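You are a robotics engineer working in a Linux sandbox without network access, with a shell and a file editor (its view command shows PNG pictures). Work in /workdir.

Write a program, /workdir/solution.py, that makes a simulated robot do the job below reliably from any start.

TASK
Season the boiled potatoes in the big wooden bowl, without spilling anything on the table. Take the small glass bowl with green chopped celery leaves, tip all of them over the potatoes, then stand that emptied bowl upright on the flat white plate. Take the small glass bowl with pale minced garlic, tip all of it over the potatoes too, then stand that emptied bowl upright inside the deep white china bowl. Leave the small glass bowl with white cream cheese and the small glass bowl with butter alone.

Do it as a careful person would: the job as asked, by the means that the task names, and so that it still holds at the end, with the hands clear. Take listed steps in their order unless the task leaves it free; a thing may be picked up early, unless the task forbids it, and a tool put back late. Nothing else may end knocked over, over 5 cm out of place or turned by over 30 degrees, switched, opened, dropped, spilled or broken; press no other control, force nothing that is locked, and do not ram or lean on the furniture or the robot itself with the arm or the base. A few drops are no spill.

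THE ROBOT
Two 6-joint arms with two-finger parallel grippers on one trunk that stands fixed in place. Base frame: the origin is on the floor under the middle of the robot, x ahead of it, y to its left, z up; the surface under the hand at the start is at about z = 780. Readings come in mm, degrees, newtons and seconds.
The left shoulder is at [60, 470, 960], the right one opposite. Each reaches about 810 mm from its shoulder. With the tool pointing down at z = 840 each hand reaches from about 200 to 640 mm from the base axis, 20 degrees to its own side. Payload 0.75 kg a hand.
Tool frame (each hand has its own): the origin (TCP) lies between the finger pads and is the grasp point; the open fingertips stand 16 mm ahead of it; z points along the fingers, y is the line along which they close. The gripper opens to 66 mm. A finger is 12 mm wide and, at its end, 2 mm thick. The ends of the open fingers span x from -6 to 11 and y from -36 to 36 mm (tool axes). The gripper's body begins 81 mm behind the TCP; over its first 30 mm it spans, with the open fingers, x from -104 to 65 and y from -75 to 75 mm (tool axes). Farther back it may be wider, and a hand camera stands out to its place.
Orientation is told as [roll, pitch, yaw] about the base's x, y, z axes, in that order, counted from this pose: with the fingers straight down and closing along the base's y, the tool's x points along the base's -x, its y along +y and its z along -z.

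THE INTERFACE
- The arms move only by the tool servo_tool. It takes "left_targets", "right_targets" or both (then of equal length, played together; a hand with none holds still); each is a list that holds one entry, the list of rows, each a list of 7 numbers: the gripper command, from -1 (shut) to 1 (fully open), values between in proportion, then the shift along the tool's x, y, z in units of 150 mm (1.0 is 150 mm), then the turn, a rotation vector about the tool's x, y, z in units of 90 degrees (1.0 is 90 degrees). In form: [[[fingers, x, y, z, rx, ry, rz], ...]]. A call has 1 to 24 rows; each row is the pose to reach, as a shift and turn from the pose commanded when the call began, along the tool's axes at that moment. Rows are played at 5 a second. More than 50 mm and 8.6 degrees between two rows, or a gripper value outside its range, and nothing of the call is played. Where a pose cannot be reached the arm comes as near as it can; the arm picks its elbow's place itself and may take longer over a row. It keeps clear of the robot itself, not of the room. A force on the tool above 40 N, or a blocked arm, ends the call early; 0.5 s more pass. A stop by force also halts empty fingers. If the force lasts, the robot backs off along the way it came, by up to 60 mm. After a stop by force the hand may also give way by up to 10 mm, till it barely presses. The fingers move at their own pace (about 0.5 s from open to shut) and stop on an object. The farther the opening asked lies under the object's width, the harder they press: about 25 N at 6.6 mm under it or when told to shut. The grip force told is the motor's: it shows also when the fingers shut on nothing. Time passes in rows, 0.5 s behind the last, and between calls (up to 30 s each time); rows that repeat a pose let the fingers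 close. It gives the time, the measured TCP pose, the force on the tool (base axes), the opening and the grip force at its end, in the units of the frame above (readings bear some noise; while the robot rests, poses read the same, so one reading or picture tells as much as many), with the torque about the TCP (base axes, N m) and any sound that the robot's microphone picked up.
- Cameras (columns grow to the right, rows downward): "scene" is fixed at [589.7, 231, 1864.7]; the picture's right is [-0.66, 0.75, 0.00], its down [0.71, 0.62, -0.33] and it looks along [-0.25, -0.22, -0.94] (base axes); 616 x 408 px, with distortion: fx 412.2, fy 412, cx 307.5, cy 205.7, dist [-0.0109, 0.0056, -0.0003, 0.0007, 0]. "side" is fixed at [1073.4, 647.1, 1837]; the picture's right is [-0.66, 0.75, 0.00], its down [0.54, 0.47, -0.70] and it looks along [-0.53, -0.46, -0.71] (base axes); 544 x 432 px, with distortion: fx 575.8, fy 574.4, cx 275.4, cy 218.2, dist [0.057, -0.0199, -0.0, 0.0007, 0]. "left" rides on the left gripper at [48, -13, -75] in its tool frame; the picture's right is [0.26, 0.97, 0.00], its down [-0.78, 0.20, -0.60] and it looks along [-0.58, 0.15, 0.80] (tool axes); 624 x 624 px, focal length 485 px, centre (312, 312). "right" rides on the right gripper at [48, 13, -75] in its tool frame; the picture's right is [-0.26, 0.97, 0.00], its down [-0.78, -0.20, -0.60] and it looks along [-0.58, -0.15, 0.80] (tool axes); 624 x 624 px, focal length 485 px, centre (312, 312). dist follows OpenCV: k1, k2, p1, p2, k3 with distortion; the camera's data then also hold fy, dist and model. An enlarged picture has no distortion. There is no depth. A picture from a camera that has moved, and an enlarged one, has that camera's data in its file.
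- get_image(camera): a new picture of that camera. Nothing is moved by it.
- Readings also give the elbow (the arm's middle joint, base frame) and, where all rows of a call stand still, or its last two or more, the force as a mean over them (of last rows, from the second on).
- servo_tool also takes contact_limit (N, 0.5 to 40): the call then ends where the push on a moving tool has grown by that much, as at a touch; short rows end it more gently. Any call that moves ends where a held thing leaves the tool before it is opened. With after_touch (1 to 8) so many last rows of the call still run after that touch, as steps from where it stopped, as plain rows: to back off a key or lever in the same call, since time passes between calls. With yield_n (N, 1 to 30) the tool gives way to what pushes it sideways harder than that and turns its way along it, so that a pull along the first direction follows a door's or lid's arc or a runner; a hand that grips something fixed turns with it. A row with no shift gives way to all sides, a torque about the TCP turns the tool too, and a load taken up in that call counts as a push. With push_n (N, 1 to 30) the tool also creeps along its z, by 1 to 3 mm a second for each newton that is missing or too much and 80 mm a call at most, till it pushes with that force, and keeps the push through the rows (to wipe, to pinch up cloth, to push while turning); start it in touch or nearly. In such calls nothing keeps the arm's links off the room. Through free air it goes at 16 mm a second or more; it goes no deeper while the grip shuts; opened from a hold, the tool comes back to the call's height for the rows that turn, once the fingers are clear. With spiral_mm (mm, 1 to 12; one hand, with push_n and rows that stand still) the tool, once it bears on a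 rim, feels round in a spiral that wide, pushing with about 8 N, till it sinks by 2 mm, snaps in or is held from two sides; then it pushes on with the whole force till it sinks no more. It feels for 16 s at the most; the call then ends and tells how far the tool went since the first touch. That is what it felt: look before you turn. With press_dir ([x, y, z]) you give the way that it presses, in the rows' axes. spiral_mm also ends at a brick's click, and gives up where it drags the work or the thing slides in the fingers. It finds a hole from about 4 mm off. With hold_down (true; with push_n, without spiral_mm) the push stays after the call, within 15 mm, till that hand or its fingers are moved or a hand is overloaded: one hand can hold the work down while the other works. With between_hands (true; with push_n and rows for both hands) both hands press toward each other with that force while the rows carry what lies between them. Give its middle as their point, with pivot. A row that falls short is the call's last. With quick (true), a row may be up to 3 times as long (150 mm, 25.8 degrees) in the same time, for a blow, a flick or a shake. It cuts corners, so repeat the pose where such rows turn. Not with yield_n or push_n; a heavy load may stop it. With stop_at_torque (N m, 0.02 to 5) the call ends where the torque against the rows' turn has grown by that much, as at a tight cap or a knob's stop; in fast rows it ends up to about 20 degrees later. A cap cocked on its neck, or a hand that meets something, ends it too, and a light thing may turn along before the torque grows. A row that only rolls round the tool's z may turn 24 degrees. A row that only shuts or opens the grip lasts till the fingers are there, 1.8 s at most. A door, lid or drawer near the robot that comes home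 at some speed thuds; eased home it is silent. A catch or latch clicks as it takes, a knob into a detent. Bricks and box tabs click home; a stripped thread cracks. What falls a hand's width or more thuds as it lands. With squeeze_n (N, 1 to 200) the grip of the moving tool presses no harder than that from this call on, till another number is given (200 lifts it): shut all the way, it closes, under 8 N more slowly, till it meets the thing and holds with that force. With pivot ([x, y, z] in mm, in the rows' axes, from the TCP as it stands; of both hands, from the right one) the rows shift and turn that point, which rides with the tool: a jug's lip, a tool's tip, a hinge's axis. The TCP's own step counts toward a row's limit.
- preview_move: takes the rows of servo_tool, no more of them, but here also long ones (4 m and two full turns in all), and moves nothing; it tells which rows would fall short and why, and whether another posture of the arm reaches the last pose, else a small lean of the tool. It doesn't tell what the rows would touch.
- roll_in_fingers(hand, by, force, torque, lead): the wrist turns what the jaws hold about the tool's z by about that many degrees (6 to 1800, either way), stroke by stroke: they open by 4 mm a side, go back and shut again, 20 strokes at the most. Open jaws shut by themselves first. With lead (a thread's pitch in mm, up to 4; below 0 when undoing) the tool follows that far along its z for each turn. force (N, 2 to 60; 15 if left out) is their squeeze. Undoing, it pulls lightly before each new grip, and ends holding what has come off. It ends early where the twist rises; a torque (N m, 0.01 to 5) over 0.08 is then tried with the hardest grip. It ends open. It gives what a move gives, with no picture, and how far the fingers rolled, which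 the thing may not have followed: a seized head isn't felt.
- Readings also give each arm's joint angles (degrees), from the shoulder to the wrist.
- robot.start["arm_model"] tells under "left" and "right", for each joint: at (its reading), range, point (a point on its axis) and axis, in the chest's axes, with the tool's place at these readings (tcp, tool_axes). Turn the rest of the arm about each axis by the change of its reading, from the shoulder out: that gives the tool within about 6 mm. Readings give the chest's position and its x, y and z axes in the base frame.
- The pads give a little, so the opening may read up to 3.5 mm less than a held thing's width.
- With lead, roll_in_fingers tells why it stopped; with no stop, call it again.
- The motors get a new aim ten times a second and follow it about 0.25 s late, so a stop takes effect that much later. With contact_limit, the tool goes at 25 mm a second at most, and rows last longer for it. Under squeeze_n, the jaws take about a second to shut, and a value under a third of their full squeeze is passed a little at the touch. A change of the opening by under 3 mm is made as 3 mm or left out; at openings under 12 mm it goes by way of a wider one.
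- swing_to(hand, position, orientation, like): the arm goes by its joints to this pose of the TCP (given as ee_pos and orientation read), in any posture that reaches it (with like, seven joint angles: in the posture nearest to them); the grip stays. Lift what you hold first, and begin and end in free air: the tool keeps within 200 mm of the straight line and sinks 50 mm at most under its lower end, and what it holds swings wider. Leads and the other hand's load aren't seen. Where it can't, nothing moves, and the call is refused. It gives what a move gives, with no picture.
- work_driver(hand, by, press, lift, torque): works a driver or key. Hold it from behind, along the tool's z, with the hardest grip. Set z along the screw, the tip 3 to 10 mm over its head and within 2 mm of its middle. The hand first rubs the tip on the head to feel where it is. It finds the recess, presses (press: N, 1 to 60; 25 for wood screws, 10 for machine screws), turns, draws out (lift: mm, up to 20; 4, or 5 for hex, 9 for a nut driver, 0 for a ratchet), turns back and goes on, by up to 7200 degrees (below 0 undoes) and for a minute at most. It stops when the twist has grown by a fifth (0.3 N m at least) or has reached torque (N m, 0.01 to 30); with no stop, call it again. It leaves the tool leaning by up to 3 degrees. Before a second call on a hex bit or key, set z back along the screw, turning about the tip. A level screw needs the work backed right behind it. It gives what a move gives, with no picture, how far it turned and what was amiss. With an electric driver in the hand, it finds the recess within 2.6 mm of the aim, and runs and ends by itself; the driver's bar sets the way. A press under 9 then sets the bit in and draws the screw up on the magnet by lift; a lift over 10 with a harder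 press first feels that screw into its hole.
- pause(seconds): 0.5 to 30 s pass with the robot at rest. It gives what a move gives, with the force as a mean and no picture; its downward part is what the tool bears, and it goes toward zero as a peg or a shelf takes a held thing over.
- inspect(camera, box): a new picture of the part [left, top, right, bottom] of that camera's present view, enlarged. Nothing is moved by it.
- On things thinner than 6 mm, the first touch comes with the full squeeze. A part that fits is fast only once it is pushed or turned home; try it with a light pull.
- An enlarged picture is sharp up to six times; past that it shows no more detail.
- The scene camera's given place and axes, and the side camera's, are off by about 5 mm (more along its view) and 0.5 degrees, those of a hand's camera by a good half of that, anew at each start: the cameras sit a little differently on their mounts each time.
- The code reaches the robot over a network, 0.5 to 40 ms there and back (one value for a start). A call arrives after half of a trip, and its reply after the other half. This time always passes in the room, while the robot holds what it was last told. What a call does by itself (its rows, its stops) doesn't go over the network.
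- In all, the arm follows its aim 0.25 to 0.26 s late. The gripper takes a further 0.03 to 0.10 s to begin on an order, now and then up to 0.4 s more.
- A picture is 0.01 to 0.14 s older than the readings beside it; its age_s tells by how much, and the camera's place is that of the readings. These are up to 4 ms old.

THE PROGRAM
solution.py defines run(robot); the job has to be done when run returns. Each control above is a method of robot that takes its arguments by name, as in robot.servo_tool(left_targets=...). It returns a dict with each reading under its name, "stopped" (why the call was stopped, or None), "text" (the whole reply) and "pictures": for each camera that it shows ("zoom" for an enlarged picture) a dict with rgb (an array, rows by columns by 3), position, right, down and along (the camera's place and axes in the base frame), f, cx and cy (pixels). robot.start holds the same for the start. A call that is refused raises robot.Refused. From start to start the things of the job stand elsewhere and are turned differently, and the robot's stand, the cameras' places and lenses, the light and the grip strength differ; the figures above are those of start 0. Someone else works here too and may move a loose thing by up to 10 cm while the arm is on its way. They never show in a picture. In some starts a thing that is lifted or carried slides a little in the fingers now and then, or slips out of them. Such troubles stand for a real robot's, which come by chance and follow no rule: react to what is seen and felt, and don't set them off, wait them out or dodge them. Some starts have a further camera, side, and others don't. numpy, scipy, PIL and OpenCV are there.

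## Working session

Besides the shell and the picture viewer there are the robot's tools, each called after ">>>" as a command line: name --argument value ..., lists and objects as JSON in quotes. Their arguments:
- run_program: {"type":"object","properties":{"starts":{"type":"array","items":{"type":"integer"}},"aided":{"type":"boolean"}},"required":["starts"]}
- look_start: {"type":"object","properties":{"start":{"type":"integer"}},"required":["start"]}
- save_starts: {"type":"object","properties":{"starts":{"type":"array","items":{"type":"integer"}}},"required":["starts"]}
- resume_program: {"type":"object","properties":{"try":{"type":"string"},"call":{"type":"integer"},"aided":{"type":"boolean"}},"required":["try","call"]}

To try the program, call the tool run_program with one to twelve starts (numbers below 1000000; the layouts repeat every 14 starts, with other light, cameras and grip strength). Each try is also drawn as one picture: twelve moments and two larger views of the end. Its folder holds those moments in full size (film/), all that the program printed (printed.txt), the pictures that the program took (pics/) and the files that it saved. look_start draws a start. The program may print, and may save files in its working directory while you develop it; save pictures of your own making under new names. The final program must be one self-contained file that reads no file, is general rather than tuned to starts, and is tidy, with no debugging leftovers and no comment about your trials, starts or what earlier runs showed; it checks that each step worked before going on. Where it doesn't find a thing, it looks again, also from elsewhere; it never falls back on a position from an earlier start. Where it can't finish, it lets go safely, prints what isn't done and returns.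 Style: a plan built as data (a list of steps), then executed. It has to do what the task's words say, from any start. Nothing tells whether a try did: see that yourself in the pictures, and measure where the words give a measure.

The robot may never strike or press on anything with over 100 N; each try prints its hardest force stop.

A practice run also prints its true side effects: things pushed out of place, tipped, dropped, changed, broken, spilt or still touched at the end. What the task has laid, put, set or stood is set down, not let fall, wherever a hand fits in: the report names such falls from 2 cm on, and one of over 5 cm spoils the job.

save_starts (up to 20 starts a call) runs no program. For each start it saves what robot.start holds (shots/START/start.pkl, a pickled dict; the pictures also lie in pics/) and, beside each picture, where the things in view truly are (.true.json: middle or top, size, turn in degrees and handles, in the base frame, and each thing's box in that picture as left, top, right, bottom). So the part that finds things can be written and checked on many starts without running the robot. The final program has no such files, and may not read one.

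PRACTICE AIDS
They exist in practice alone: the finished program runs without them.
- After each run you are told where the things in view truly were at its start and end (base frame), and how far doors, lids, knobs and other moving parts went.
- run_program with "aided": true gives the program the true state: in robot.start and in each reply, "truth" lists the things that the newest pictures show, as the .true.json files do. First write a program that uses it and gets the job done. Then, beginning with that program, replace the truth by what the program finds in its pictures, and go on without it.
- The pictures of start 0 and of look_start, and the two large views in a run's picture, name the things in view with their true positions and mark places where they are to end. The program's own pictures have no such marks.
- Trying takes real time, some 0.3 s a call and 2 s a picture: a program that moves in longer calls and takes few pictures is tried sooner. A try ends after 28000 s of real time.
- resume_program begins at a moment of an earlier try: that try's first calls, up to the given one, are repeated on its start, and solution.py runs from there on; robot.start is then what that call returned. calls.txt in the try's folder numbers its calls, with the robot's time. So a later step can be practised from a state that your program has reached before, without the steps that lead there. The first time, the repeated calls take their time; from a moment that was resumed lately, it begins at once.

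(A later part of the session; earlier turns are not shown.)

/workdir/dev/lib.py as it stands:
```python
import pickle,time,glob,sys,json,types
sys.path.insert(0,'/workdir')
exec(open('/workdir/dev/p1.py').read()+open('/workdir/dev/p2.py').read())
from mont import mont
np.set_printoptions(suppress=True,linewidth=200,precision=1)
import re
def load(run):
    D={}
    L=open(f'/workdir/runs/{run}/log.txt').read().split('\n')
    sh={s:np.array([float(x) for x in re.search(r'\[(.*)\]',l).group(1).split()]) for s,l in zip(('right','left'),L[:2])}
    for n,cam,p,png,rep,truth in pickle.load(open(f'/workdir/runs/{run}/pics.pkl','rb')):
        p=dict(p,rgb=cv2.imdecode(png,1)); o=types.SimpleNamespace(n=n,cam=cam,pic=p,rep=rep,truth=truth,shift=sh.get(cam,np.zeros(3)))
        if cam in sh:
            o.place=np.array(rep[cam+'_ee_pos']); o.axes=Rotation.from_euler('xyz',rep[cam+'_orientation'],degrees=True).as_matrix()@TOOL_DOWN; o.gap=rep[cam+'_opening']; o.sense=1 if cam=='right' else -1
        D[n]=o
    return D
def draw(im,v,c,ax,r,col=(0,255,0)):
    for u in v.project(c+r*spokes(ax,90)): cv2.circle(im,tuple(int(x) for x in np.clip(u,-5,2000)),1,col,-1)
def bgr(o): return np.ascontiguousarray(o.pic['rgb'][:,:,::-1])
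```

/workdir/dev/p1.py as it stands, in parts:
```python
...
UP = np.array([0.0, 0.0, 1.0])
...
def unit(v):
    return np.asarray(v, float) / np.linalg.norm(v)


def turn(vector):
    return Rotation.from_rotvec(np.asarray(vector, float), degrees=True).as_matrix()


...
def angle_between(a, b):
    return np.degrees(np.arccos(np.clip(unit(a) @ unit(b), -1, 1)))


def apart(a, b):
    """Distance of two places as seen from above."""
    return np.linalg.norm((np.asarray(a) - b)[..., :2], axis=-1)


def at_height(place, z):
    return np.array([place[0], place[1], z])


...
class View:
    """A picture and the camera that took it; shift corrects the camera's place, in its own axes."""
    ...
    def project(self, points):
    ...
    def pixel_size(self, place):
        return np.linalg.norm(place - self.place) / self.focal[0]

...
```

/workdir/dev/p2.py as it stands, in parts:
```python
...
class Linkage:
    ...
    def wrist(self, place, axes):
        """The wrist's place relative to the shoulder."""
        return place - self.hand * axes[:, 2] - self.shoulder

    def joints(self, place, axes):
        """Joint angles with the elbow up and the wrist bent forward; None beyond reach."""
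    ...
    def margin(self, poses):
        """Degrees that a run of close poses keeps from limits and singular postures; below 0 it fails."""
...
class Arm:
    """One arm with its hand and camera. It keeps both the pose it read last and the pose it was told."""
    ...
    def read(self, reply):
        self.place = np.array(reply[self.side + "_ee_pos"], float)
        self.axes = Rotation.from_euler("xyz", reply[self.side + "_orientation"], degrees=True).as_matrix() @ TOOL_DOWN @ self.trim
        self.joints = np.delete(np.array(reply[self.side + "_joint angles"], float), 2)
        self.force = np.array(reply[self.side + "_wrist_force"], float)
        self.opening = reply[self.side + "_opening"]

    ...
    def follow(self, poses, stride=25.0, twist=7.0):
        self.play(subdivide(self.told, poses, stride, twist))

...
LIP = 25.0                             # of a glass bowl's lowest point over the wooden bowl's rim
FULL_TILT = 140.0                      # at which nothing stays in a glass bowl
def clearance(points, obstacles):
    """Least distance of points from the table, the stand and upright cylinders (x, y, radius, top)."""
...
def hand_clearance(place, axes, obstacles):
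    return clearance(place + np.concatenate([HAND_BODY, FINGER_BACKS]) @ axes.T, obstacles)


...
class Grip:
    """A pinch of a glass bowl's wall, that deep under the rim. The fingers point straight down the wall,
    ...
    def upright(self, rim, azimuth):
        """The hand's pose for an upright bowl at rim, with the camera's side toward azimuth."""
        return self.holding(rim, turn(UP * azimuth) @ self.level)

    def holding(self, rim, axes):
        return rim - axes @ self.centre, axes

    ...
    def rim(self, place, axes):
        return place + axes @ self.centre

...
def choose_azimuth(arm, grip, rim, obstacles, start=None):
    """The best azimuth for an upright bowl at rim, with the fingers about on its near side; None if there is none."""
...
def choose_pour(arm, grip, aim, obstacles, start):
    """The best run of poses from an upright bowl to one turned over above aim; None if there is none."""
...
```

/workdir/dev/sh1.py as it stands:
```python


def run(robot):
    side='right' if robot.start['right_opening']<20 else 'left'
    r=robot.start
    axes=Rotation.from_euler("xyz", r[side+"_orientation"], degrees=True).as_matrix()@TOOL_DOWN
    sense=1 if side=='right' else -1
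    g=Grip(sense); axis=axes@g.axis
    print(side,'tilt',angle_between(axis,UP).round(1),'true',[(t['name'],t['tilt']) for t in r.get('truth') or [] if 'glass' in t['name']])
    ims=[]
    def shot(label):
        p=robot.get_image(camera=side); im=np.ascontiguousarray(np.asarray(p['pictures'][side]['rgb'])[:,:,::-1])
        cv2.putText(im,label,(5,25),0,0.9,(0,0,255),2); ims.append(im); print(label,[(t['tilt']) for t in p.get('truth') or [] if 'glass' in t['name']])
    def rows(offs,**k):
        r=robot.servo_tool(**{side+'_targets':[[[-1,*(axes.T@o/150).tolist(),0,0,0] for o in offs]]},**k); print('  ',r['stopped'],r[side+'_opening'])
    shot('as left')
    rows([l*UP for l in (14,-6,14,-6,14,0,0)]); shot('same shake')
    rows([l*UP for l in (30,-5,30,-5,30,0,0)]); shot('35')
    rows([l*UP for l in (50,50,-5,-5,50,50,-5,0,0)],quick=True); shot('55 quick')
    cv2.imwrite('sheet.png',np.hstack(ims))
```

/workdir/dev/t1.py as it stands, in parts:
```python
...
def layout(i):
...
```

View /workdir/runs/067_start82/sheet.png

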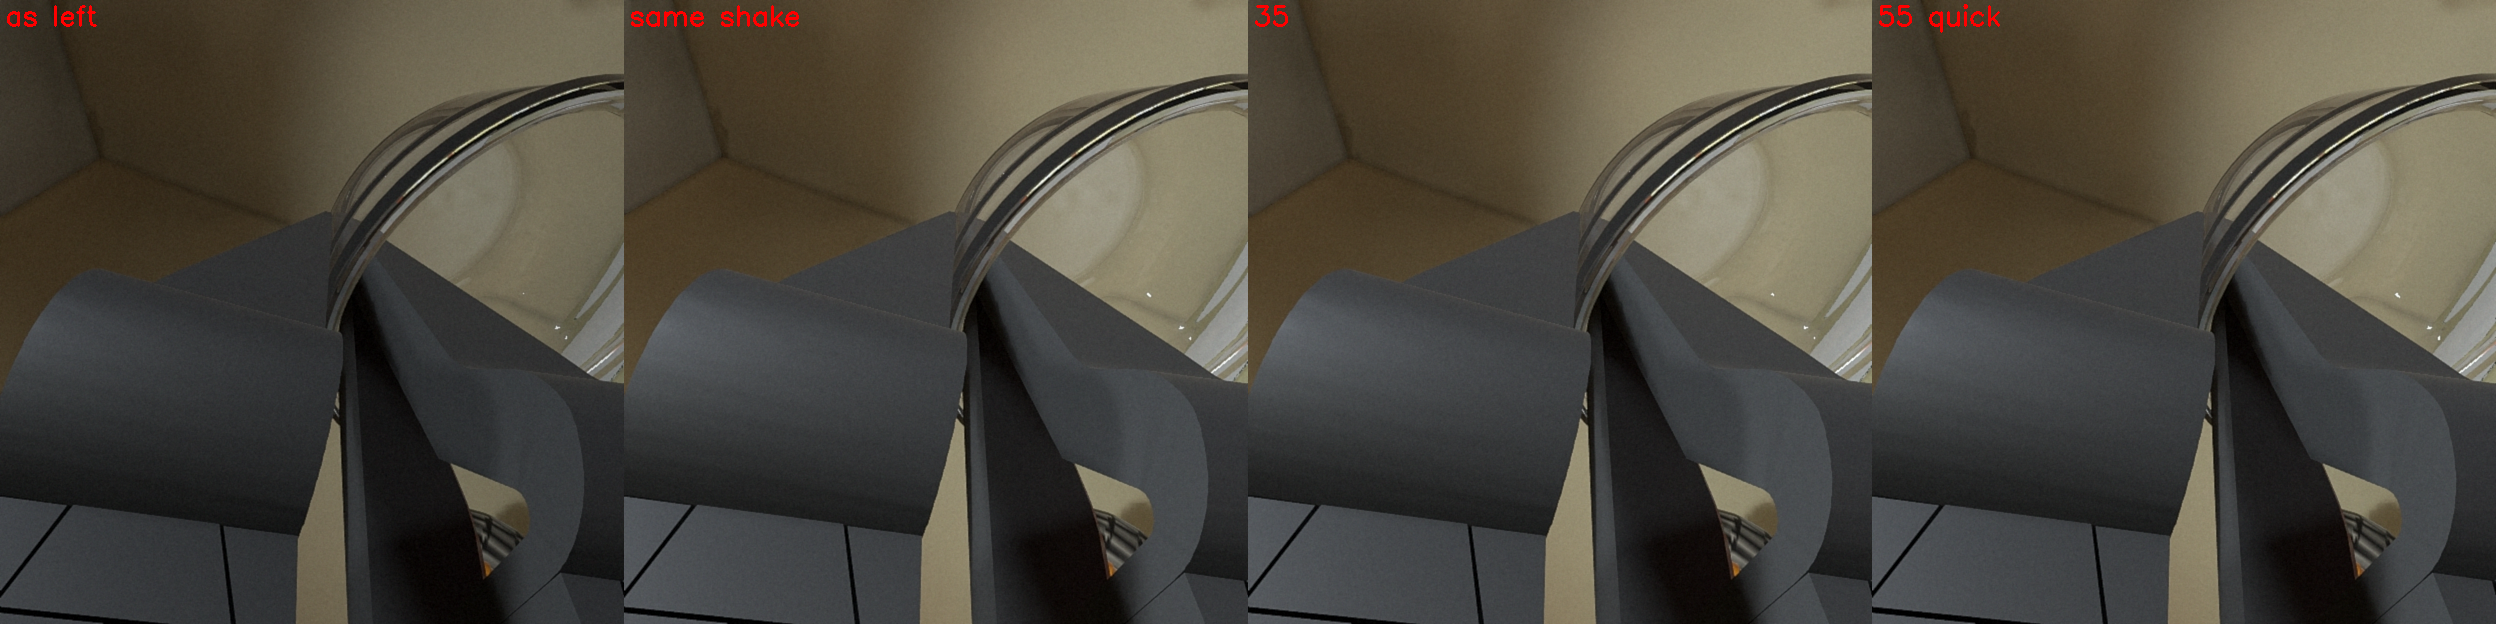

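```bash
cd /workdir && python3 - <<'E'
s=open('dev/sh1.py').read()
a=s.index("    def shot(label):"); b=s.index("    def rows(")
s=s[:a]+'''    rim=g.rim(np.array(r[side+'_ee_pos']),axes)
    wides={c:View(robot.get_image(camera=c)['pictures'][c]) for c in open('/workdir/tmp/which').read().split()}
    def shot(label):
        col=[]
        for c,w in wides.items():
            u=w.project(rim); h=65/w.pixel_size(rim)
            p=robot.inspect(camera=c,box=[int(v) for v in (*(u-h),*(u+h))]); im=cv2.resize(np.ascontiguousarray(np.asarray(p['pictures']['zoom']['rgb'])[:,:,::-1]),(400,400),interpolation=cv2.INTER_CUBIC)
            cv2.putText(im,label,(5,25),0,0.9,(0,0,255),2); col.append(im)
        ims.append(np.vstack(col))
'''+s[b:]
open('dev/sh1.py','w').write(s)
E
echo "scene side" > tmp/which; cat dev/p1.py dev/p2.py dev/sh1.py > solution.py
```

```text
(no output)
```

>>> resume_program --try "066_start82" --call 72 --aided true

```text
start 82: the program ran to its end; ended at 133 s after 13 calls; force stops 0; side effects: garlic bowl tipped; garlic bowl is still touched; picture: runs/068_start82/film.png
truly, at the start (base frame, mm): small glass bowl middle [550.0, -230.0, 801.0], turned -90.0 degrees; wooden bowl middle [530.0, 0.0, 822.0], turned -90.0 degrees; side plate middle [395.0, -240.0, 790.0], turned -90.0 degrees; small glass bowl middle [540.0, 230.0, 801.0], turned -90.0 degrees; serving dish middle [402.0, 280.0, 814.0], turned -88.0 degrees; serving spoon middle [434.0, -4.0, 845.0], turned -134.0 degrees; potato piece middle [457.0, 11.0, 798.0], turned -89.0 degrees; potato piece middle [481.0, -2.0, 815.0], turned -97.0 degrees; potato piece middle [471.0, 25.0, 795.0], turned -89.0 degrees; potato piece middle [520.0, 45.0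, 814.0], turned -86.0 degrees; potato piece middle [502.0, 24.0, 797.0], turned -91.0 degrees; potato piece middle [473.0, -19.0, 798.0], turned -93.0 degrees; potato piece middle [513.0, 0.0, 811.0], turned -85.0 degrees; potato piece middle [551.0, 69.0, 803.0], turned -92.0 degrees; dish cloth middle [601.0, -701.0, 769.0], its own corners [[434.0, -573.0, 769.0], [471.0, -857.0, 769.0], [759.0, -825.0, 769.0], [721.0, -540.0, 770.0]], 100% lying open; potato piece middle [528.0, 42.0, 796.0], turned -89.0 degrees
truly, at the end (base frame, mm): small glass bowl middle [396.0, -241.0, 807.0], turned -59.0 degrees; wooden bowl middle [530.0, 0.0, 822.0], turned -90.0 degrees; side plate middle [395.0, -240.0, 790.0], turned -90.0 degrees; small glass bowl middle [513.0, -8.0, 988.0], turned -50.0 degrees; serving dish middle [402.0, 280.0, 814.0], turned -88.0 degrees; serving spoon middle [434.0, -4.0, 845.0], turned -134.0 degrees; potato piece middle [520.0, 45.0, 814.0], turned -86.0 degrees; potato piece middle [481.0, -3.0, 814.0], turned -98.0 degrees; potato piece middle [546.0, 2.0, 813.0], turned -90.0 degrees; potato piece middle [569.0, 48.0, 816.0], turned -81.0 degrees; potato piece middle [534.0, 22.0, 809.0], turned -97.0 degrees; potato piece middle [574.0, 9.0, 819.0], turned -89.0 degrees; potato piece middle [509.0, -40.0, 813.0], turned -89.0 degrees; potato piece middle [540.0, -38.0, 814.0], turned -91.0 degrees; potato piece middle [558.0, -22.0, 815.0], turned -89.0 degrees; potato piece middle [457.0, 11.0, 798.0], turned -88.0 degrees
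left tilt 136.6 true [('small glass bowl', 0), ('small glass bowl', 135)]
   None 3.1
   None 3.1
   None 3.1
```

View /workdir/runs/068_start82/sheet.png

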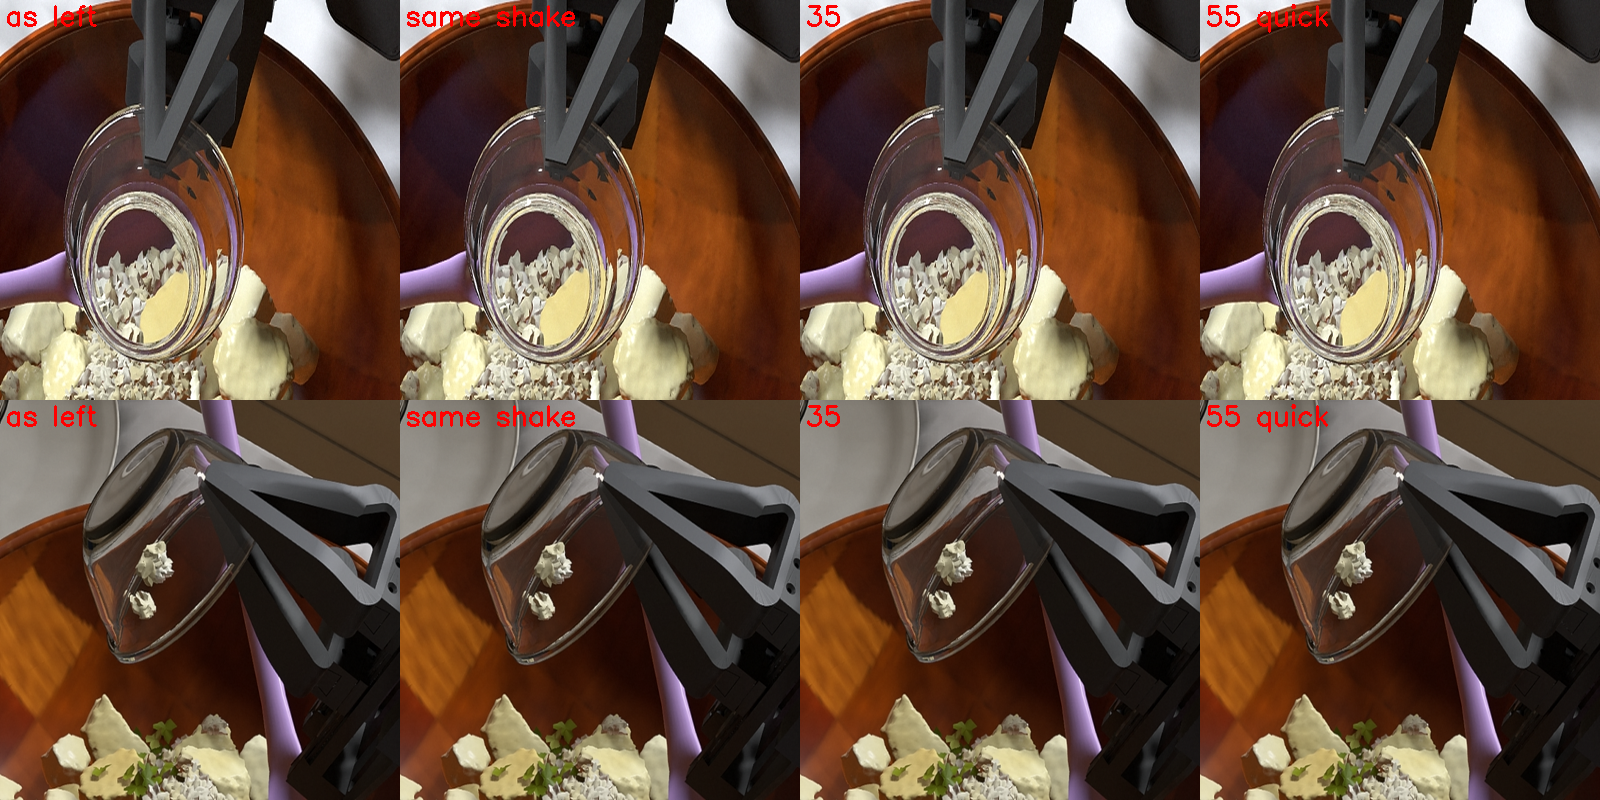

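```bash
cd /workdir && cat > dev/sh2.py <<'E'


def run(robot):
    side='right' if robot.start['right_opening']<20 else 'left'
    r=robot.start
    sense=1 if side=='right' else -1
    g=Grip(sense)
    arm=Arm.__new__(Arm); arm.robot,arm.side,arm.sense,arm.trim,arm.gap=robot,side,sense,np.eye(3),0.0; arm.read(r); arm.told=arm.pose
    place,axes=arm.pose; axis=axes@g.axis; rim=g.rim(place,axes)
    print(side,'tilt',angle_between(axis,UP).round(1),'q',arm.joints)
    ims=[]
    wides={c:View(robot.get_image(camera=c)['pictures'][c]) for c in open('/workdir/tmp/which').read().split()}
    def shot(label):
        col=[]
        for c,w in wides.items():
            u=w.project(g.rim(*arm.pose)); h=65/w.pixel_size(rim)
            p=robot.inspect(camera=c,box=[int(v) for v in (*(u-h),*(u+h))]); im=cv2.resize(np.ascontiguousarray(np.asarray(p['pictures']['zoom']['rgb'])[:,:,::-1]),(300,300),interpolation=cv2.INTER_CUBIC)
            cv2.putText(im,label,(5,25),0,0.9,(0,0,255),2); col.append(im)
        ims.append(np.vstack(col)); print(label,arm.joints.round(),[t['tilt'] for t in p.get('truth') or [] if 'glass' in t['name']])
    shot('as left')
    for part in open('/workdir/tmp/variants').read().split():
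        kind,x=part.split(':'); x=float(x)
        if kind=='r': pose=g.holding(rim+15*UP,turn(axis*x*sense)@axes)
        if kind=='t': pose=g.holding(rim+(10+1.5*x)*UP,turn(unit(np.cross(UP,axis))*x)@axes)
        arm.follow([pose]); shot(part)
    cv2.imwrite('sheet.png',np.hstack(ims))
E
echo "side" > tmp/which; echo "t:8 t:16 t:24 t:32 t:40" > tmp/variants; cat dev/p1.py dev/p2.py dev/sh2.py > solution.py; python3 - <<'E'
import pickle,glob
s=pickle.load(open(sorted(glob.glob('/workdir/shots/*/start.pkl'))[0],'rb'))
print(s['arm_model']['left']['range'])
E
```

```text
[[-175.0, 175.0], [-104.0, 70.0], [0.0, 0.0], [2.0, 178.0], [-175.0, 175.0], [-105.0, 126.0], [-175.0, 175.0]]
```

>>> resume_program --try "066_start82" --call 72 --aided true

```text
start 82: the program ran to its end; ended at 131 s after 12 calls; force stops 0; side effects: garlic bowl tipped; garlic bowl is still touched; big bowl is still touched; picture: runs/069_start82/film.png
truly, at the start (base frame, mm): small glass bowl middle [550.0, -230.0, 801.0], turned -90.0 degrees; wooden bowl middle [530.0, 0.0, 822.0], turned -90.0 degrees; side plate middle [395.0, -240.0, 790.0], turned -90.0 degrees; small glass bowl middle [540.0, 230.0, 801.0], turned -90.0 degrees; serving dish middle [402.0, 280.0, 814.0], turned -88.0 degrees; serving spoon middle [434.0, -4.0, 845.0], turned -134.0 degrees; potato piece middle [457.0, 11.0, 798.0], turned -89.0 degrees; potato piece middle [481.0, -2.0, 815.0], turned -97.0 degrees; potato piece middle [471.0, 25.0, 795.0], turned -89.0 degrees; potato piece middle [520.0, 45.0, 814.0], turned -86.0 degrees; potato piece middle [502.0, 24.0, 797.0], turned -91.0 degrees; potato piece middle [473.0, -19.0, 798.0], turned -93.0 degrees; potato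 piece middle [513.0, 0.0, 811.0], turned -85.0 degrees; potato piece middle [551.0, 69.0, 803.0], turned -92.0 degrees; dish cloth middle [601.0, -701.0, 769.0], its own corners [[434.0, -573.0, 769.0], [471.0, -857.0, 769.0], [759.0, -825.0, 769.0], [721.0, -540.0, 770.0]], 100% lying open; potato piece middle [528.0, 42.0, 796.0], turned -89.0 degrees
truly, at the end (base frame, mm): small glass bowl middle [396.0, -241.0, 807.0], turned -59.0 degrees; wooden bowl middle [547.0, -33.0, 822.0], turned -88.0 degrees; side plate middle [395.0, -240.0, 790.0], turned -90.0 degrees; small glass bowl middle [514.0, 4.0, 1076.0], turned -57.0 degrees; serving dish middle [402.0, 280.0, 814.0], turned -88.0 degrees; serving spoon middle [452.0, -40.0, 845.0], turned -132.0 degrees; potato piece middle [535.0, 12.0, 814.0], turned -84.0 degrees; potato piece middle [584.0, 16.0, 816.0], turned -78.0 degrees; potato piece middle [498.0, -37.0, 814.0], turned -97.0 degrees; potato piece middle [550.0, -11.0, 809.0], turned -95.0 degrees; potato piece middle [563.0, -30.0, 812.0], turned -87.0 degrees; potato piece middle [590.0, -21.0, 819.0], turned -87.0 degrees; potato piece middle [565.0, 38.0, 803.0], turned -91.0 degrees; potato piece middle [544.0, 10.0, 796.0], turned -87.0 degrees; potato piece middle [596.0, 39.0, 804.0], turned -89.0 degrees; potato piece middle [475.0, -27.0, 797.0], turned -73.0 degrees
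left tilt 136.6 q [ 32.4  48.4  82.6 144.   80.4 -63.7]
as left [ 32.  48.  83. 144.  80. -64.] [0, 135]
t:8 [ 33.  50.  80. 149.  85. -64.] [0, 142]
t:16 [ 34.  53.  76. 153.  91. -64.] [0, 150]
t:24 [ 36.  57.  71. 158.  96. -64.] [0, 158]
t:32 [ 37.  61.  63. 163. 100. -64.] [0, 166]
t:40 [ 38.  65.  54. 169. 102. -63.] [0, 174]
```

View /workdir/runs/069_start82/sheet.png

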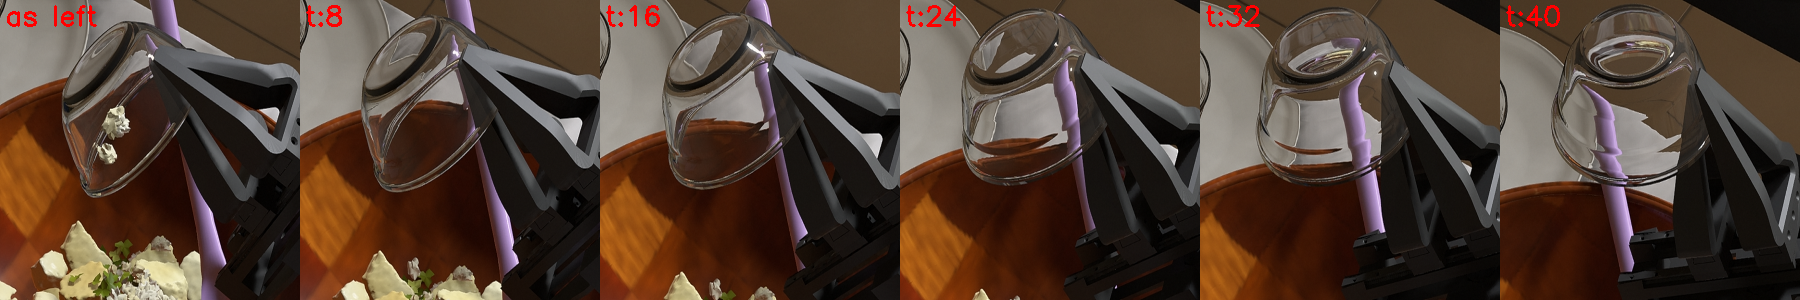

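```bash
cd /workdir && cat dev/marg.py; cat dev/tilt.py | head -20; ls shots | tr '\n' ' '
```

```text
import re,sys,collections,numpy as np
S=collections.defaultdict(list)
for run in sys.argv[1:]:
    step='init'; k=collections.Counter()
    for l in open(f'/workdir/runs/{run}/log.txt'):
        if l.startswith('=='): step=l.split()[1]+(' garlic' if 'garlic' in l else ' celery'); k.clear()
        m=re.match(r'\s+(match_\w+|fit_glass) (.*?)(?:guess \[[^\]]*\])? ?(-?\d\.\d\d) \[',l)
        if m:
            key=(step,m.group(1),m.group(2).strip()); k[key]+=1
            S[key+(min(k[key],3),)].append((float(m.group(3)),run[9:]))
for key,v in sorted(S.items()):
    v.sort(); print(' '.join(map(str,key)).replace('match_',''),'n',len(v),' '.join('%.2f(%s)'%x for x in v[:3]),'med %.2f'%v[len(v)//2][0])
import re,sys
for run in sys.argv[1:]:
    L=open(f'/workdir/runs/{run}/log.txt').read().split('\n'); out=[]
    rz=[float(re.search(r'\[([^\]]*)\]',l).group(1).split()[2]) for l in L if 'fit_glass' in l][-1]
    for l in L:
        m=re.match(r'\s+#(\d+) ([lr]) n(\d+) \[([^\]]*)\].*gap ([\d.-]+).*res ([\d.-]+)',l)
        if m: last='d%.0f g%s r%.0f'%(rz-float(m.group(4).split()[2]),m.group(5),float(m.group(6)))
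        m=re.search(r'PIC get_image right glass\S*/(\d+)',l)
        if m: out.append(last+' t'+m.group(1))
    print(run,' | '.join(out[-7:-1]))
0 1 10 11 12 13 14 15 16 17 18 19 2 3 4 5 6 7 8 9 # notes
```

```bash
cd /workdir
grep -ln choose_pour dev/*.py; cat dev/k3.py | head -50
```

```text
dev/final_043.py
dev/p2.py
dev/p2_043.py
dev/p3.py
dev/p3_043.py
dev/t1.py
exec(open('/workdir/dev/lib.py').read())
def camera(place,axes,sense=1):
    s=np.array([1,sense,1.])
    return dict(rgb=np.zeros((624,624,3)),position=place+axes@(np.array([48,13,-75.])*s),right=axes@unit(np.array([-0.26*sense,0.97,0])),down=axes@unit(np.array([-0.78,-0.2,-0.6])*s),along=axes@unit(np.array([-0.58,-0.15,0.8])*s),f=485,cx=312,cy=312)
g=Grip(1,0,17,6,3)
for vessel in (CHINA,PLATE):
  for pitch in (0,15,30):
    for foot in (878,):
      best=[]
      axes=turn([0,-pitch,0])@g.level
      for dx in range(-60,100,15):
        for dy in range(-60,100,15):
          rim=np.array([dx,dy,foot+41.]); place=rim-axes@g.centre
          v=View(camera(place,axes),white=np.ones(3)); v.mask_fingers(place,axes,2.2); v.mask(v.project(rim+44.5*spokes(axes@g.axis,60)))
          ring=np.array([0,0,vessel.rim_z])+vessel.radius*spokes(UP,72)
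          ok=v.sample(ring[None])[1][0]
          best.append((round(ok.mean(),2),dx,dy,int(angle_between(np.array([0,0,vessel.rim_z])-v.place,-UP))))
      best.sort(reverse=True); print(vessel.name,pitch,best[:3],[b for b in best if b[1]==b[2]==0], sorted([b for b in best if np.hypot(b[1],b[2])<46],reverse=True)[:2])
```

```bash
cd /workdir && cat dev/t1.py; python3 - <<'E'
import json,glob
print([ (t['name'],t.get('centre') or t.get('middle')) for t in json.load(open(sorted(glob.glob('/workdir/shots/0/**/*scene.true.json',recursive=True))[0]))][:12] if 0 else glob.glob('/workdir/shots/0/**',recursive=True))
E
```

```text
import pickle,time,types,json,glob,sys
exec(open('dev/p1.py').read()+open('dev/p2.py').read())
np.set_printoptions(suppress=True,linewidth=200)
def layout(i):
    s=pickle.load(open(f'shots/{i}/start.pkl','rb')); rb=types.SimpleNamespace(start=s)
    T={}
    for f in glob.glob(f'shots/{i}/pics/*.true.json'):
        for t in json.load(open(f))['things']: T[(t['name'],tuple(t['centre']))]=t
    get=lambda n:sorted([np.array(c) for (m,c) in T if m==n],key=lambda c:c[1])
    w=get('wooden bowl')[0]; G=get('small glass bowl'); pl=get('side plate')[0]; ch=get('serving dish')[0]
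    ob={WOOD:(*w[:2],149,865),PLATE:(*pl[:2],101,800),CHINA:(*ch[:2],76,848),'jug':(w[0]+170,w[1]+150,100,900)}
    for k in np.linspace(0,1,6): ob[k]=(*(w[:2]+(1-k)*np.array([-50,45])+k*np.array([-181,-92])),14,835+k*80)
    return rb,at_height(w,864),G,pl,ch,ob
if __name__=='__main__':
 for i in range(14):
    rb,w,G,pl,ch,OB=layout(i); o=[]; ob=list(OB.values())
    for side,g,goal,V in(('right',G[0],pl,PLATE),('left',G[-1],ch,CHINA)):
        a=Arm(rb,side); gr=Grip(a.sense); rim=at_height(g,821); t=time.time()
        az=choose_azimuth(a,gr,rim,ob)
        if az is None: o.append('notake'); continue
        st=gr.upright(rim,az)
        P=choose_pour(a,gr,w,ob,st)
        if P is None: o.append('nopour'); continue
        ob2=[v for k,v in OB.items() if k is not V]
        az2=choose_azimuth(a,gr,at_height(goal,829),ob2,P[0]); en=gr.upright(at_height(goal,829),az2)
        q=np.array([a.linkage.joints(*p) for p in P]); r=np.array([gr.rim(*p) for p in P]); tl=np.array([angle_between(p[1]@gr.axis,UP) for p in P])
        J=lambda p:a.linkage.joints(*p)
        o.append('%s tk q3 %.0f q6 %.0f room%.0f; q%s z%.0f,%.0f,%.0f off%.0f,%.0f; put q6 %.0f room%.0f'%(side[0],J(st)[2],J(st)[5],hand_clearance(*st,ob),q[-1,3:].round().astype(int),np.interp(70,tl,r[:,2]),np.interp(110,tl,r[:,2]),r[-1,2],apart(r[0],w),apart(r[14],w),J(en)[5],hand_clearance(*en,ob2)))
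    print(i,' | '.join(o),'%.1fs'%(time.time()-t))
['/workdir/shots/0/', '/workdir/shots/0/start.pkl', '/workdir/shots/0/pics', '/workdir/shots/0/pics/000_scene.png', '/workdir/shots/0/pics/000_left.json', '/workdir/shots/0/pics/000_left.png', '/workdir/shots/0/pics/000_side.true.json', '/workdir/shots/0/pics/000_scene.json', '/workdir/shots/0/pics/000_scene.true.json', '/workdir/shots/0/pics/000_right.true.json', '/workdir/shots/0/pics/000_right.png', '/workdir/shots/0/pics/000_left.true.json', '/workdir/shots/0/pics/000_side.json', '/workdir/shots/0/pics/000_right.json', '/workdir/shots/0/pics/000_side.png']
```

```bash
cd /workdir && cat > dev/t8.py <<'E'
src=open('/workdir/dev/t1.py').read().split("if __name__")[0]
exec(src)
for FT in (140,152,160):
  FULL_TILT=FT; print('FULL_TILT',FT)
  for i in range(14):
    rb,w,G,pl,ch,OB=layout(i); o=[]; ob=list(OB.values())
    for side,g in(('right',G[0]),('left',G[-1])):
        a=Arm(rb,side); gr=Grip(a.sense); rim=at_height(g,821)
        az=choose_azimuth(a,gr,rim,ob); st=gr.upright(rim,az)
        P=choose_pour(a,gr,w,ob,st)
        if P is None: o.append('nopour'); continue
        q=np.array([a.linkage.joints(*p) for p in P]); r=np.array([gr.rim(*p) for p in P]); tl=np.array([angle_between(p[1]@gr.axis,UP) for p in P])
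        o.append('%s q%s m%.0f z%.0f,%.0f,%.0f off%.0f,%.0f'%(side[0],q[-1].round().astype(int),a.linkage.margin(P),np.interp(70,tl,r[:,2]),np.interp(110,tl,r[:,2]),r[-1,2],apart(r[14],w),apart(r[-1],w)))
    print(i,' | '.join(o))
E
python3 dev/t8.py
```

```text
FULL_TILT 140
0 r q[ 32  52  78 143  84 -64] m12 z943,937,984 off24,15 | l q[ 32  52  78 143  84 -64] m12 z943,937,984 off24,15
1 r q[ 35  47  89 143  89 -67] m17 z943,937,984 off24,15 | l q[ 35  47  89 143  89 -67] m17 z943,937,984 off24,15
2 r q[ 32  52  78 143  84 -64] m12 z943,937,984 off24,15 | l q[ 32  52  78 143  84 -64] m12 z943,937,984 off24,15
3 r q[ 32  52  78 143  84 -64] m12 z943,937,984 off24,15 | l q[ 32  52  78 143  84 -64] m12 z943,937,984 off24,15
4 r q[ 35  47  89 143  89 -67] m17 z943,937,984 off24,15 | l q[ 35  47  89 143  89 -67] m17 z943,937,984 off24,15
5 r q[ 39  52  77 143  84 -64] m12 z943,937,984 off24,15 | l q[ 30  43  99 142  94 -70] m15 z943,937,984 off24,15
6 r q[  41   54   71  155   80 -109] m10 z943,957,1024 off24,15 | l q[ 28  47  89 143  89 -67] m17 z943,937,984 off24,15
7 r q[  35   54   71  155   80 -109] m10 z943,957,1024 off24,15 | l q[  35   54   71  155   80 -109] m10 z943,957,1024 off24,15
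8 r q[  41   59   60  163   71 -116] m5 z943,959,1024 off15,15 | l q[ 26  52  77 143  84 -64] m12 z943,937,984 off24,15
9 r q[ 32  52  78 143  84 -64] m12 z943,937,984 off24,15 | l q[ 32  52  78 143  84 -64] m12 z943,937,984 off24,15
10 r q[  35   54   71  155   80 -109] m10 z943,957,1024 off24,15 | l q[  35   54   71  155   80 -109] m10 z943,957,1024 off24,15
11 r q[  41   59   60  163   71 -116] m5 z943,959,1024 off15,15 | l q[ 26  52  77 143  84 -64] m12 z943,937,984 off24,15
12 r q[ 32  52  78 143  84 -64] m12 z943,937,984 off24,15 | l q[ 32  52  78 143  84 -64] m12 z943,937,984 off24,15
13 r q[  41   59   60  163   71 -116] m5 z943,959,1024 off15,15 | l q[ 26  52  77 143  84 -64] m12 z943,937,984 off24,15
FULL_TILT 152
0 r q[ 34  54  73 151  91 -62] m10 z943,938,1024 off20,13 | l q[ 34  54  72 151  91 -62] m10 z943,938,1024 off20,13
1 r q[ 37  49  84 150  96 -64] m15 z943,938,1024 off20,13 | l q[ 37  49  84 150  96 -64] m15 z943,938,1024 off20,13
2 r q[ 34  54  72 151  91 -62] m10 z943,938,1024 off20,13 | l q[ 34  54  72 151  91 -62] m10 z943,938,1024 off20,13
3 r q[ 34  54  72 151  91 -62] m10 z943,938,1024 off20,13 | l q[ 34  54  72 151  91 -62] m10 z943,938,1024 off20,13
4 r q[ 37  49  84 150  96 -64] m15 z943,938,1024 off20,13 | l q[ 37  49  84 150  96 -64] m15 z943,938,1024 off20,13
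5 r q[ 42  52  74 154  90 -80] m12 z943,945,1043 off20,13 | l q[ 32  44  95 149 102 -67] m16 z943,938,1024 off20,13
6 r q[ 41  56  66 160  83 -87] m8 z943,945,1043 off20,13 | l q[ 30  49  84 150  96 -64] m15 z943,938,1024 off20,13
7 r q[ 36  56  66 160  83 -87] m8 z943,945,1043 off20,13 | l q[ 36  56  66 160  83 -87] m8 z943,945,1043 off20,13
8 r q[ 39  61  56 160  78 -86] m2 z943,945,1043 off16,23 | l q[ 30  52  74 154  90 -80] m12 z943,945,1043 off20,13
9 r q[ 34  54  72 151  91 -62] m10 z943,938,1024 off20,13 | l q[ 34  54  72 151  91 -62] m10 z943,938,1024 off20,13
10 r q[ 36  56  66 160  83 -87] m8 z943,945,1043 off20,13 | l q[ 36  56  66 160  83 -87] m8 z943,945,1043 off20,13
11 r q[ 39  61  56 160  78 -86] m2 z943,945,1043 off16,23 | l q[ 30  52  74 154  90 -80] m12 z943,945,1043 off20,13
12 r q[ 34  54  72 151  91 -62] m10 z943,938,1024 off20,13 | l q[ 34  54  72 151  91 -62] m10 z943,938,1024 off20,13
13 r q[ 39  61  56 160  78 -86] m2 z943,945,1043 off16,23 | l q[ 30  52  74 154  90 -80] m12 z943,945,1043 off20,13
FULL_TILT 160
0 r q[ 36  56  67 156  94 -60] m8 z942,937,1050 off18,11 | l q[ 36  56  67 156  94 -60] m8 z942,937,1050 off18,11
1 r q[ 38  51  79 156 100 -63] m13 z942,937,1050 off18,11 | l q[ 38  51  79 156 100 -63] m13 z942,937,1050 off18,11
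2 r q[ 36  56  67 156  93 -60] m8 z942,937,1050 off18,11 | l q[ 36  56  67 156  94 -60] m8 z942,937,1050 off18,11
3 r q[ 36  56  67 156  94 -60] m8 z942,937,1050 off18,11 | l q[ 36  56  67 156  94 -60] m8 z942,937,1050 off18,11
4 r q[ 38  51  79 156 100 -63] m13 z942,937,1050 off18,11 | l q[ 38  51  79 156 100 -63] m13 z942,937,1050 off18,11
5 r q[ 44  55  68 160  93 -79] m9 z942,945,1058 off18,11 | l q[ 34  45  90 155 106 -65] m14 z942,937,1050 off18,11
6 r q[ 43  60  59 166  86 -86] m3 z942,945,1058 off18,11 | l q[ 32  51  79 156 100 -63] m13 z942,937,1050 off18,11
7 r q[ 37  60  59 166  86 -86] m3 z942,945,1058 off18,11 | l q[ 37  60  59 166  86 -86] m3 z942,945,1058 off18,11
8 r q[ 40  61  56 166  84 -86] m2 z942,945,1058 off12,36 | l q[ 31  55  68 160  93 -79] m9 z942,945,1058 off18,11
9 r q[ 36  56  67 156  94 -60] m8 z942,937,1050 off18,11 | l q[ 36  56  67 156  94 -60] m8 z942,937,1050 off18,11
10 r q[ 37  60  59 166  86 -86] m3 z942,945,1058 off18,11 | l q[ 37  60  59 166  86 -86] m3 z942,945,1058 off18,11
11 r q[ 40  61  56 166  84 -86] m2 z942,945,1058 off12,36 | l q[ 31  55  68 160  93 -79] m9 z942,945,1058 off18,11
12 r q[ 36  56  67 156  94 -60] m8 z942,937,1050 off18,11 | l q[ 36  56  67 156  94 -60] m8 z942,937,1050 off18,11
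13 r q[ 40  61  56 166  84 -86] m2 z942,945,1058 off12,36 | l q[ 31  55  68 160  93 -79] m9 z942,945,1058 off18,11
```

```bash
cd /workdir && for r in 065_start60 034_start44 034_start46 062_start53 062_start59 037_start22 026_start31; do echo $r $(ls runs/$r/pics | grep -c side); done; cat > dev/t9.py <<'E'
src=open('/workdir/dev/t1.py').read().split("if __name__")[0]
exec(src)
for FT in (140,152):
  FULL_TILT=FT; print('FULL_TILT',FT)
  for i in (0,1,5,6,7,8):
    rb,w,G,pl,ch,OB=layout(i); o=[]; ob=list(OB.values())
    for side,g in(('right',G[0]),('left',G[-1])):
        a=Arm(rb,side); gr=Grip(a.sense); rim=at_height(g,821)
        az=choose_azimuth(a,gr,rim,ob); st=gr.upright(rim,az)
        P=choose_pour(a,gr,w,ob,st)
        W=np.array([a.linkage.wrist(*p)+a.linkage.shoulder for p in P])
        o.append('hand %.0f wrist %s clear %.0f handclear %s'%(a.linkage.hand,W[-1].round(),clearance(W,ob),[round(hand_clearance(*p,ob)) for p in P[-4:]]))
    print(i,' | '.join(o))
E
python3 dev/t9.py
```

```text
065_start60 2
034_start44 2
034_start46 2
062_start53 2
062_start59 2
037_start22 2
026_start31 2
FULL_TILT 140
0 hand 200 wrist [ 484. -200.  906.] clear 70 handclear [25, 25, 25, 25] | hand 200 wrist [484. 200. 906.] clear 70 handclear [25, 25, 25, 25]
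1 hand 200 wrist [ 446. -202.  906.] clear 70 handclear [25, 25, 25, 25] | hand 200 wrist [446. 202. 906.] clear 70 handclear [25, 25, 25, 25]
5 hand 200 wrist [ 456. -154.  906.] clear 70 handclear [25, 25, 25, 25] | hand 200 wrist [434. 250. 906.] clear 70 handclear [25, 25, 25, 25]
6 hand 200 wrist [ 455. -125.  918.] clear 65 handclear [25, 25, 25, 18] | hand 200 wrist [473. 247. 906.] clear 70 handclear [25, 25, 25, 25]
7 hand 200 wrist [ 488. -166.  918.] clear 65 handclear [25, 25, 25, 18] | hand 200 wrist [488. 166. 918.] clear 65 handclear [25, 25, 25, 18]
8 hand 200 wrist [ 473. -107.  918.] clear 65 handclear [25, 25, 25, 18] | hand 200 wrist [513. 244. 906.] clear 70 handclear [25, 25, 25, 25]
FULL_TILT 152
0 hand 200 wrist [ 490. -179.  909.] clear 56 handclear [25, 25, 25, 20] | hand 200 wrist [490. 179. 909.] clear 56 handclear [25, 25, 25, 20]
1 hand 200 wrist [ 450. -181.  909.] clear 56 handclear [25, 25, 25, 20] | hand 200 wrist [450. 181. 909.] clear 56 handclear [25, 25, 25, 20]
5 hand 200 wrist [ 445. -125.  921.] clear 62 handclear [25, 25, 20, 25] | hand 200 wrist [440. 229. 909.] clear 56 handclear [25, 25, 25, 20]
6 hand 200 wrist [ 462. -115.  921.] clear 63 handclear [25, 25, 20, 25] | hand 200 wrist [480. 226. 909.] clear 56 handclear [25, 25, 25, 20]
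7 hand 200 wrist [ 495. -157.  921.] clear 62 handclear [25, 25, 20, 25] | hand 200 wrist [495. 157. 921.] clear 62 handclear [25, 25, 20, 25]
8 hand 200 wrist [ 495. -118.  921.] clear 62 handclear [25, 25, 20, 27] | hand 200 wrist [509. 214. 921.] clear 63 handclear [25, 25, 20, 25]
```

```bash
cd /workdir && sed -i 's/rim+(10+1.5\*x)\*UP/rim+(10+3.3*x)*UP/' dev/sh2.py && sed -i "s/cv2.putText(im,label,(5,25),0,0.9,(0,0,255),2); col.append(im)/cv2.putText(im,label+' '+str(max([t['tilt'] for t in p.get('truth') or [] if 'glass' in t['name']]+[0])),(5,25),0,0.9,(0,0,255),2); col.append(im)/" dev/sh2.py; echo "t:4 t:8 t:12 t:16" > tmp/variants; cat dev/p1.py dev/p2.py dev/sh2.py > solution.py
```

```text
(no output)
```

>>> resume_program --try "065_start60" --call 110 --aided true

```text
start 60: the program ran to its end; ended at 181 s after 10 calls; force stops 0; side effects: garlic bowl tipped; garlic bowl is still touched; picture: runs/070_start60/film.png
truly, at the start (base frame, mm): small glass bowl middle [500.0, -230.0, 801.0], turned -90.0 degrees; wooden bowl middle [480.0, 0.0, 822.0], turned -90.0 degrees; side plate middle [345.0, -240.0, 790.0], turned -90.0 degrees; small glass bowl middle [477.0, 334.0, 801.0], turned -55.0 degrees; serving dish middle [307.0, 306.0, 814.0], turned 73.0 degrees; serving spoon middle [384.0, -4.0, 845.0], turned -134.0 degrees; potato piece middle [431.0, -3.0, 815.0], turned -97.0 degrees; potato piece middle [437.0, -60.0, 800.0], turned -90.0 degrees; potato piece middle [407.0, 11.0, 798.0], turned -89.0 degrees; potato piece middle [422.0, -20.0, 798.0], turned -93.0 degrees; potato piece middle [470.0, 45.0, 814.0], turned -86.0 degrees; potato piece middle [459.0, -40.0, 814.0], turned -89.0 degrees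; potato piece middle [421.0, 25.0, 795.0], turned -89.0 degrees; potato piece middle [454.0, -75.0, 801.0], turned -92.0 degrees; potato piece middle [444.0, -38.0, 794.0], turned -98.0 degrees; potato piece middle [481.0, -61.0, 814.0], turned -83.0 degrees
truly, at the end (base frame, mm): small glass bowl middle [349.0, -246.0, 807.0], turned -59.0 degrees; wooden bowl middle [480.0, 0.0, 822.0], turned -90.0 degrees; side plate middle [345.0, -240.0, 790.0], turned -90.0 degrees; small glass bowl middle [473.0, 8.0, 1060.0], turned -73.0 degrees; serving dish middle [307.0, 306.0, 814.0], turned 73.0 degrees; serving spoon middle [384.0, -4.0, 845.0], turned -134.0 degrees; potato piece middle [470.0, 45.0, 814.0], turned -86.0 degrees; potato piece middle [519.0, 47.0, 816.0], turned -81.0 degrees; potato piece middle [524.0, 9.0, 819.0], turned -89.0 degrees; potato piece middle [496.0, 2.0, 813.0], turned -90.0 degrees; potato piece middle [431.0, -3.0, 814.0], turned -98.0 degrees; potato piece middle [463.0, 0.0, 811.0], turned -85.0 degrees; potato piece middle [508.0, -22.0, 815.0], turned -89.0 degrees; potato piece middle [459.0, -41.0, 813.0], turned -89.0 degrees; potato piece middle [501.0, 69.0, 803.0], turned -93.0 degrees; potato piece middle [490.0, -38.0, 814.0], turned -91.0 degrees
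left tilt 136.6 q [ 33.5  44.   92.4 142.3  86.1 -66.6]
as left [ 34.  44.  92. 142.  86. -67.] [0, 138]
t:4 [ 34.  44.  92. 144.  88. -66.] [0, 141]
t:8 [ 34.  44.  91. 147.  91. -66.] [0, 145]
t:12 [ 35.  44.  89. 149.  93. -65.] [0, 149]
t:16 [ 36.  45.  88. 152.  95. -65.] [0, 153]
```

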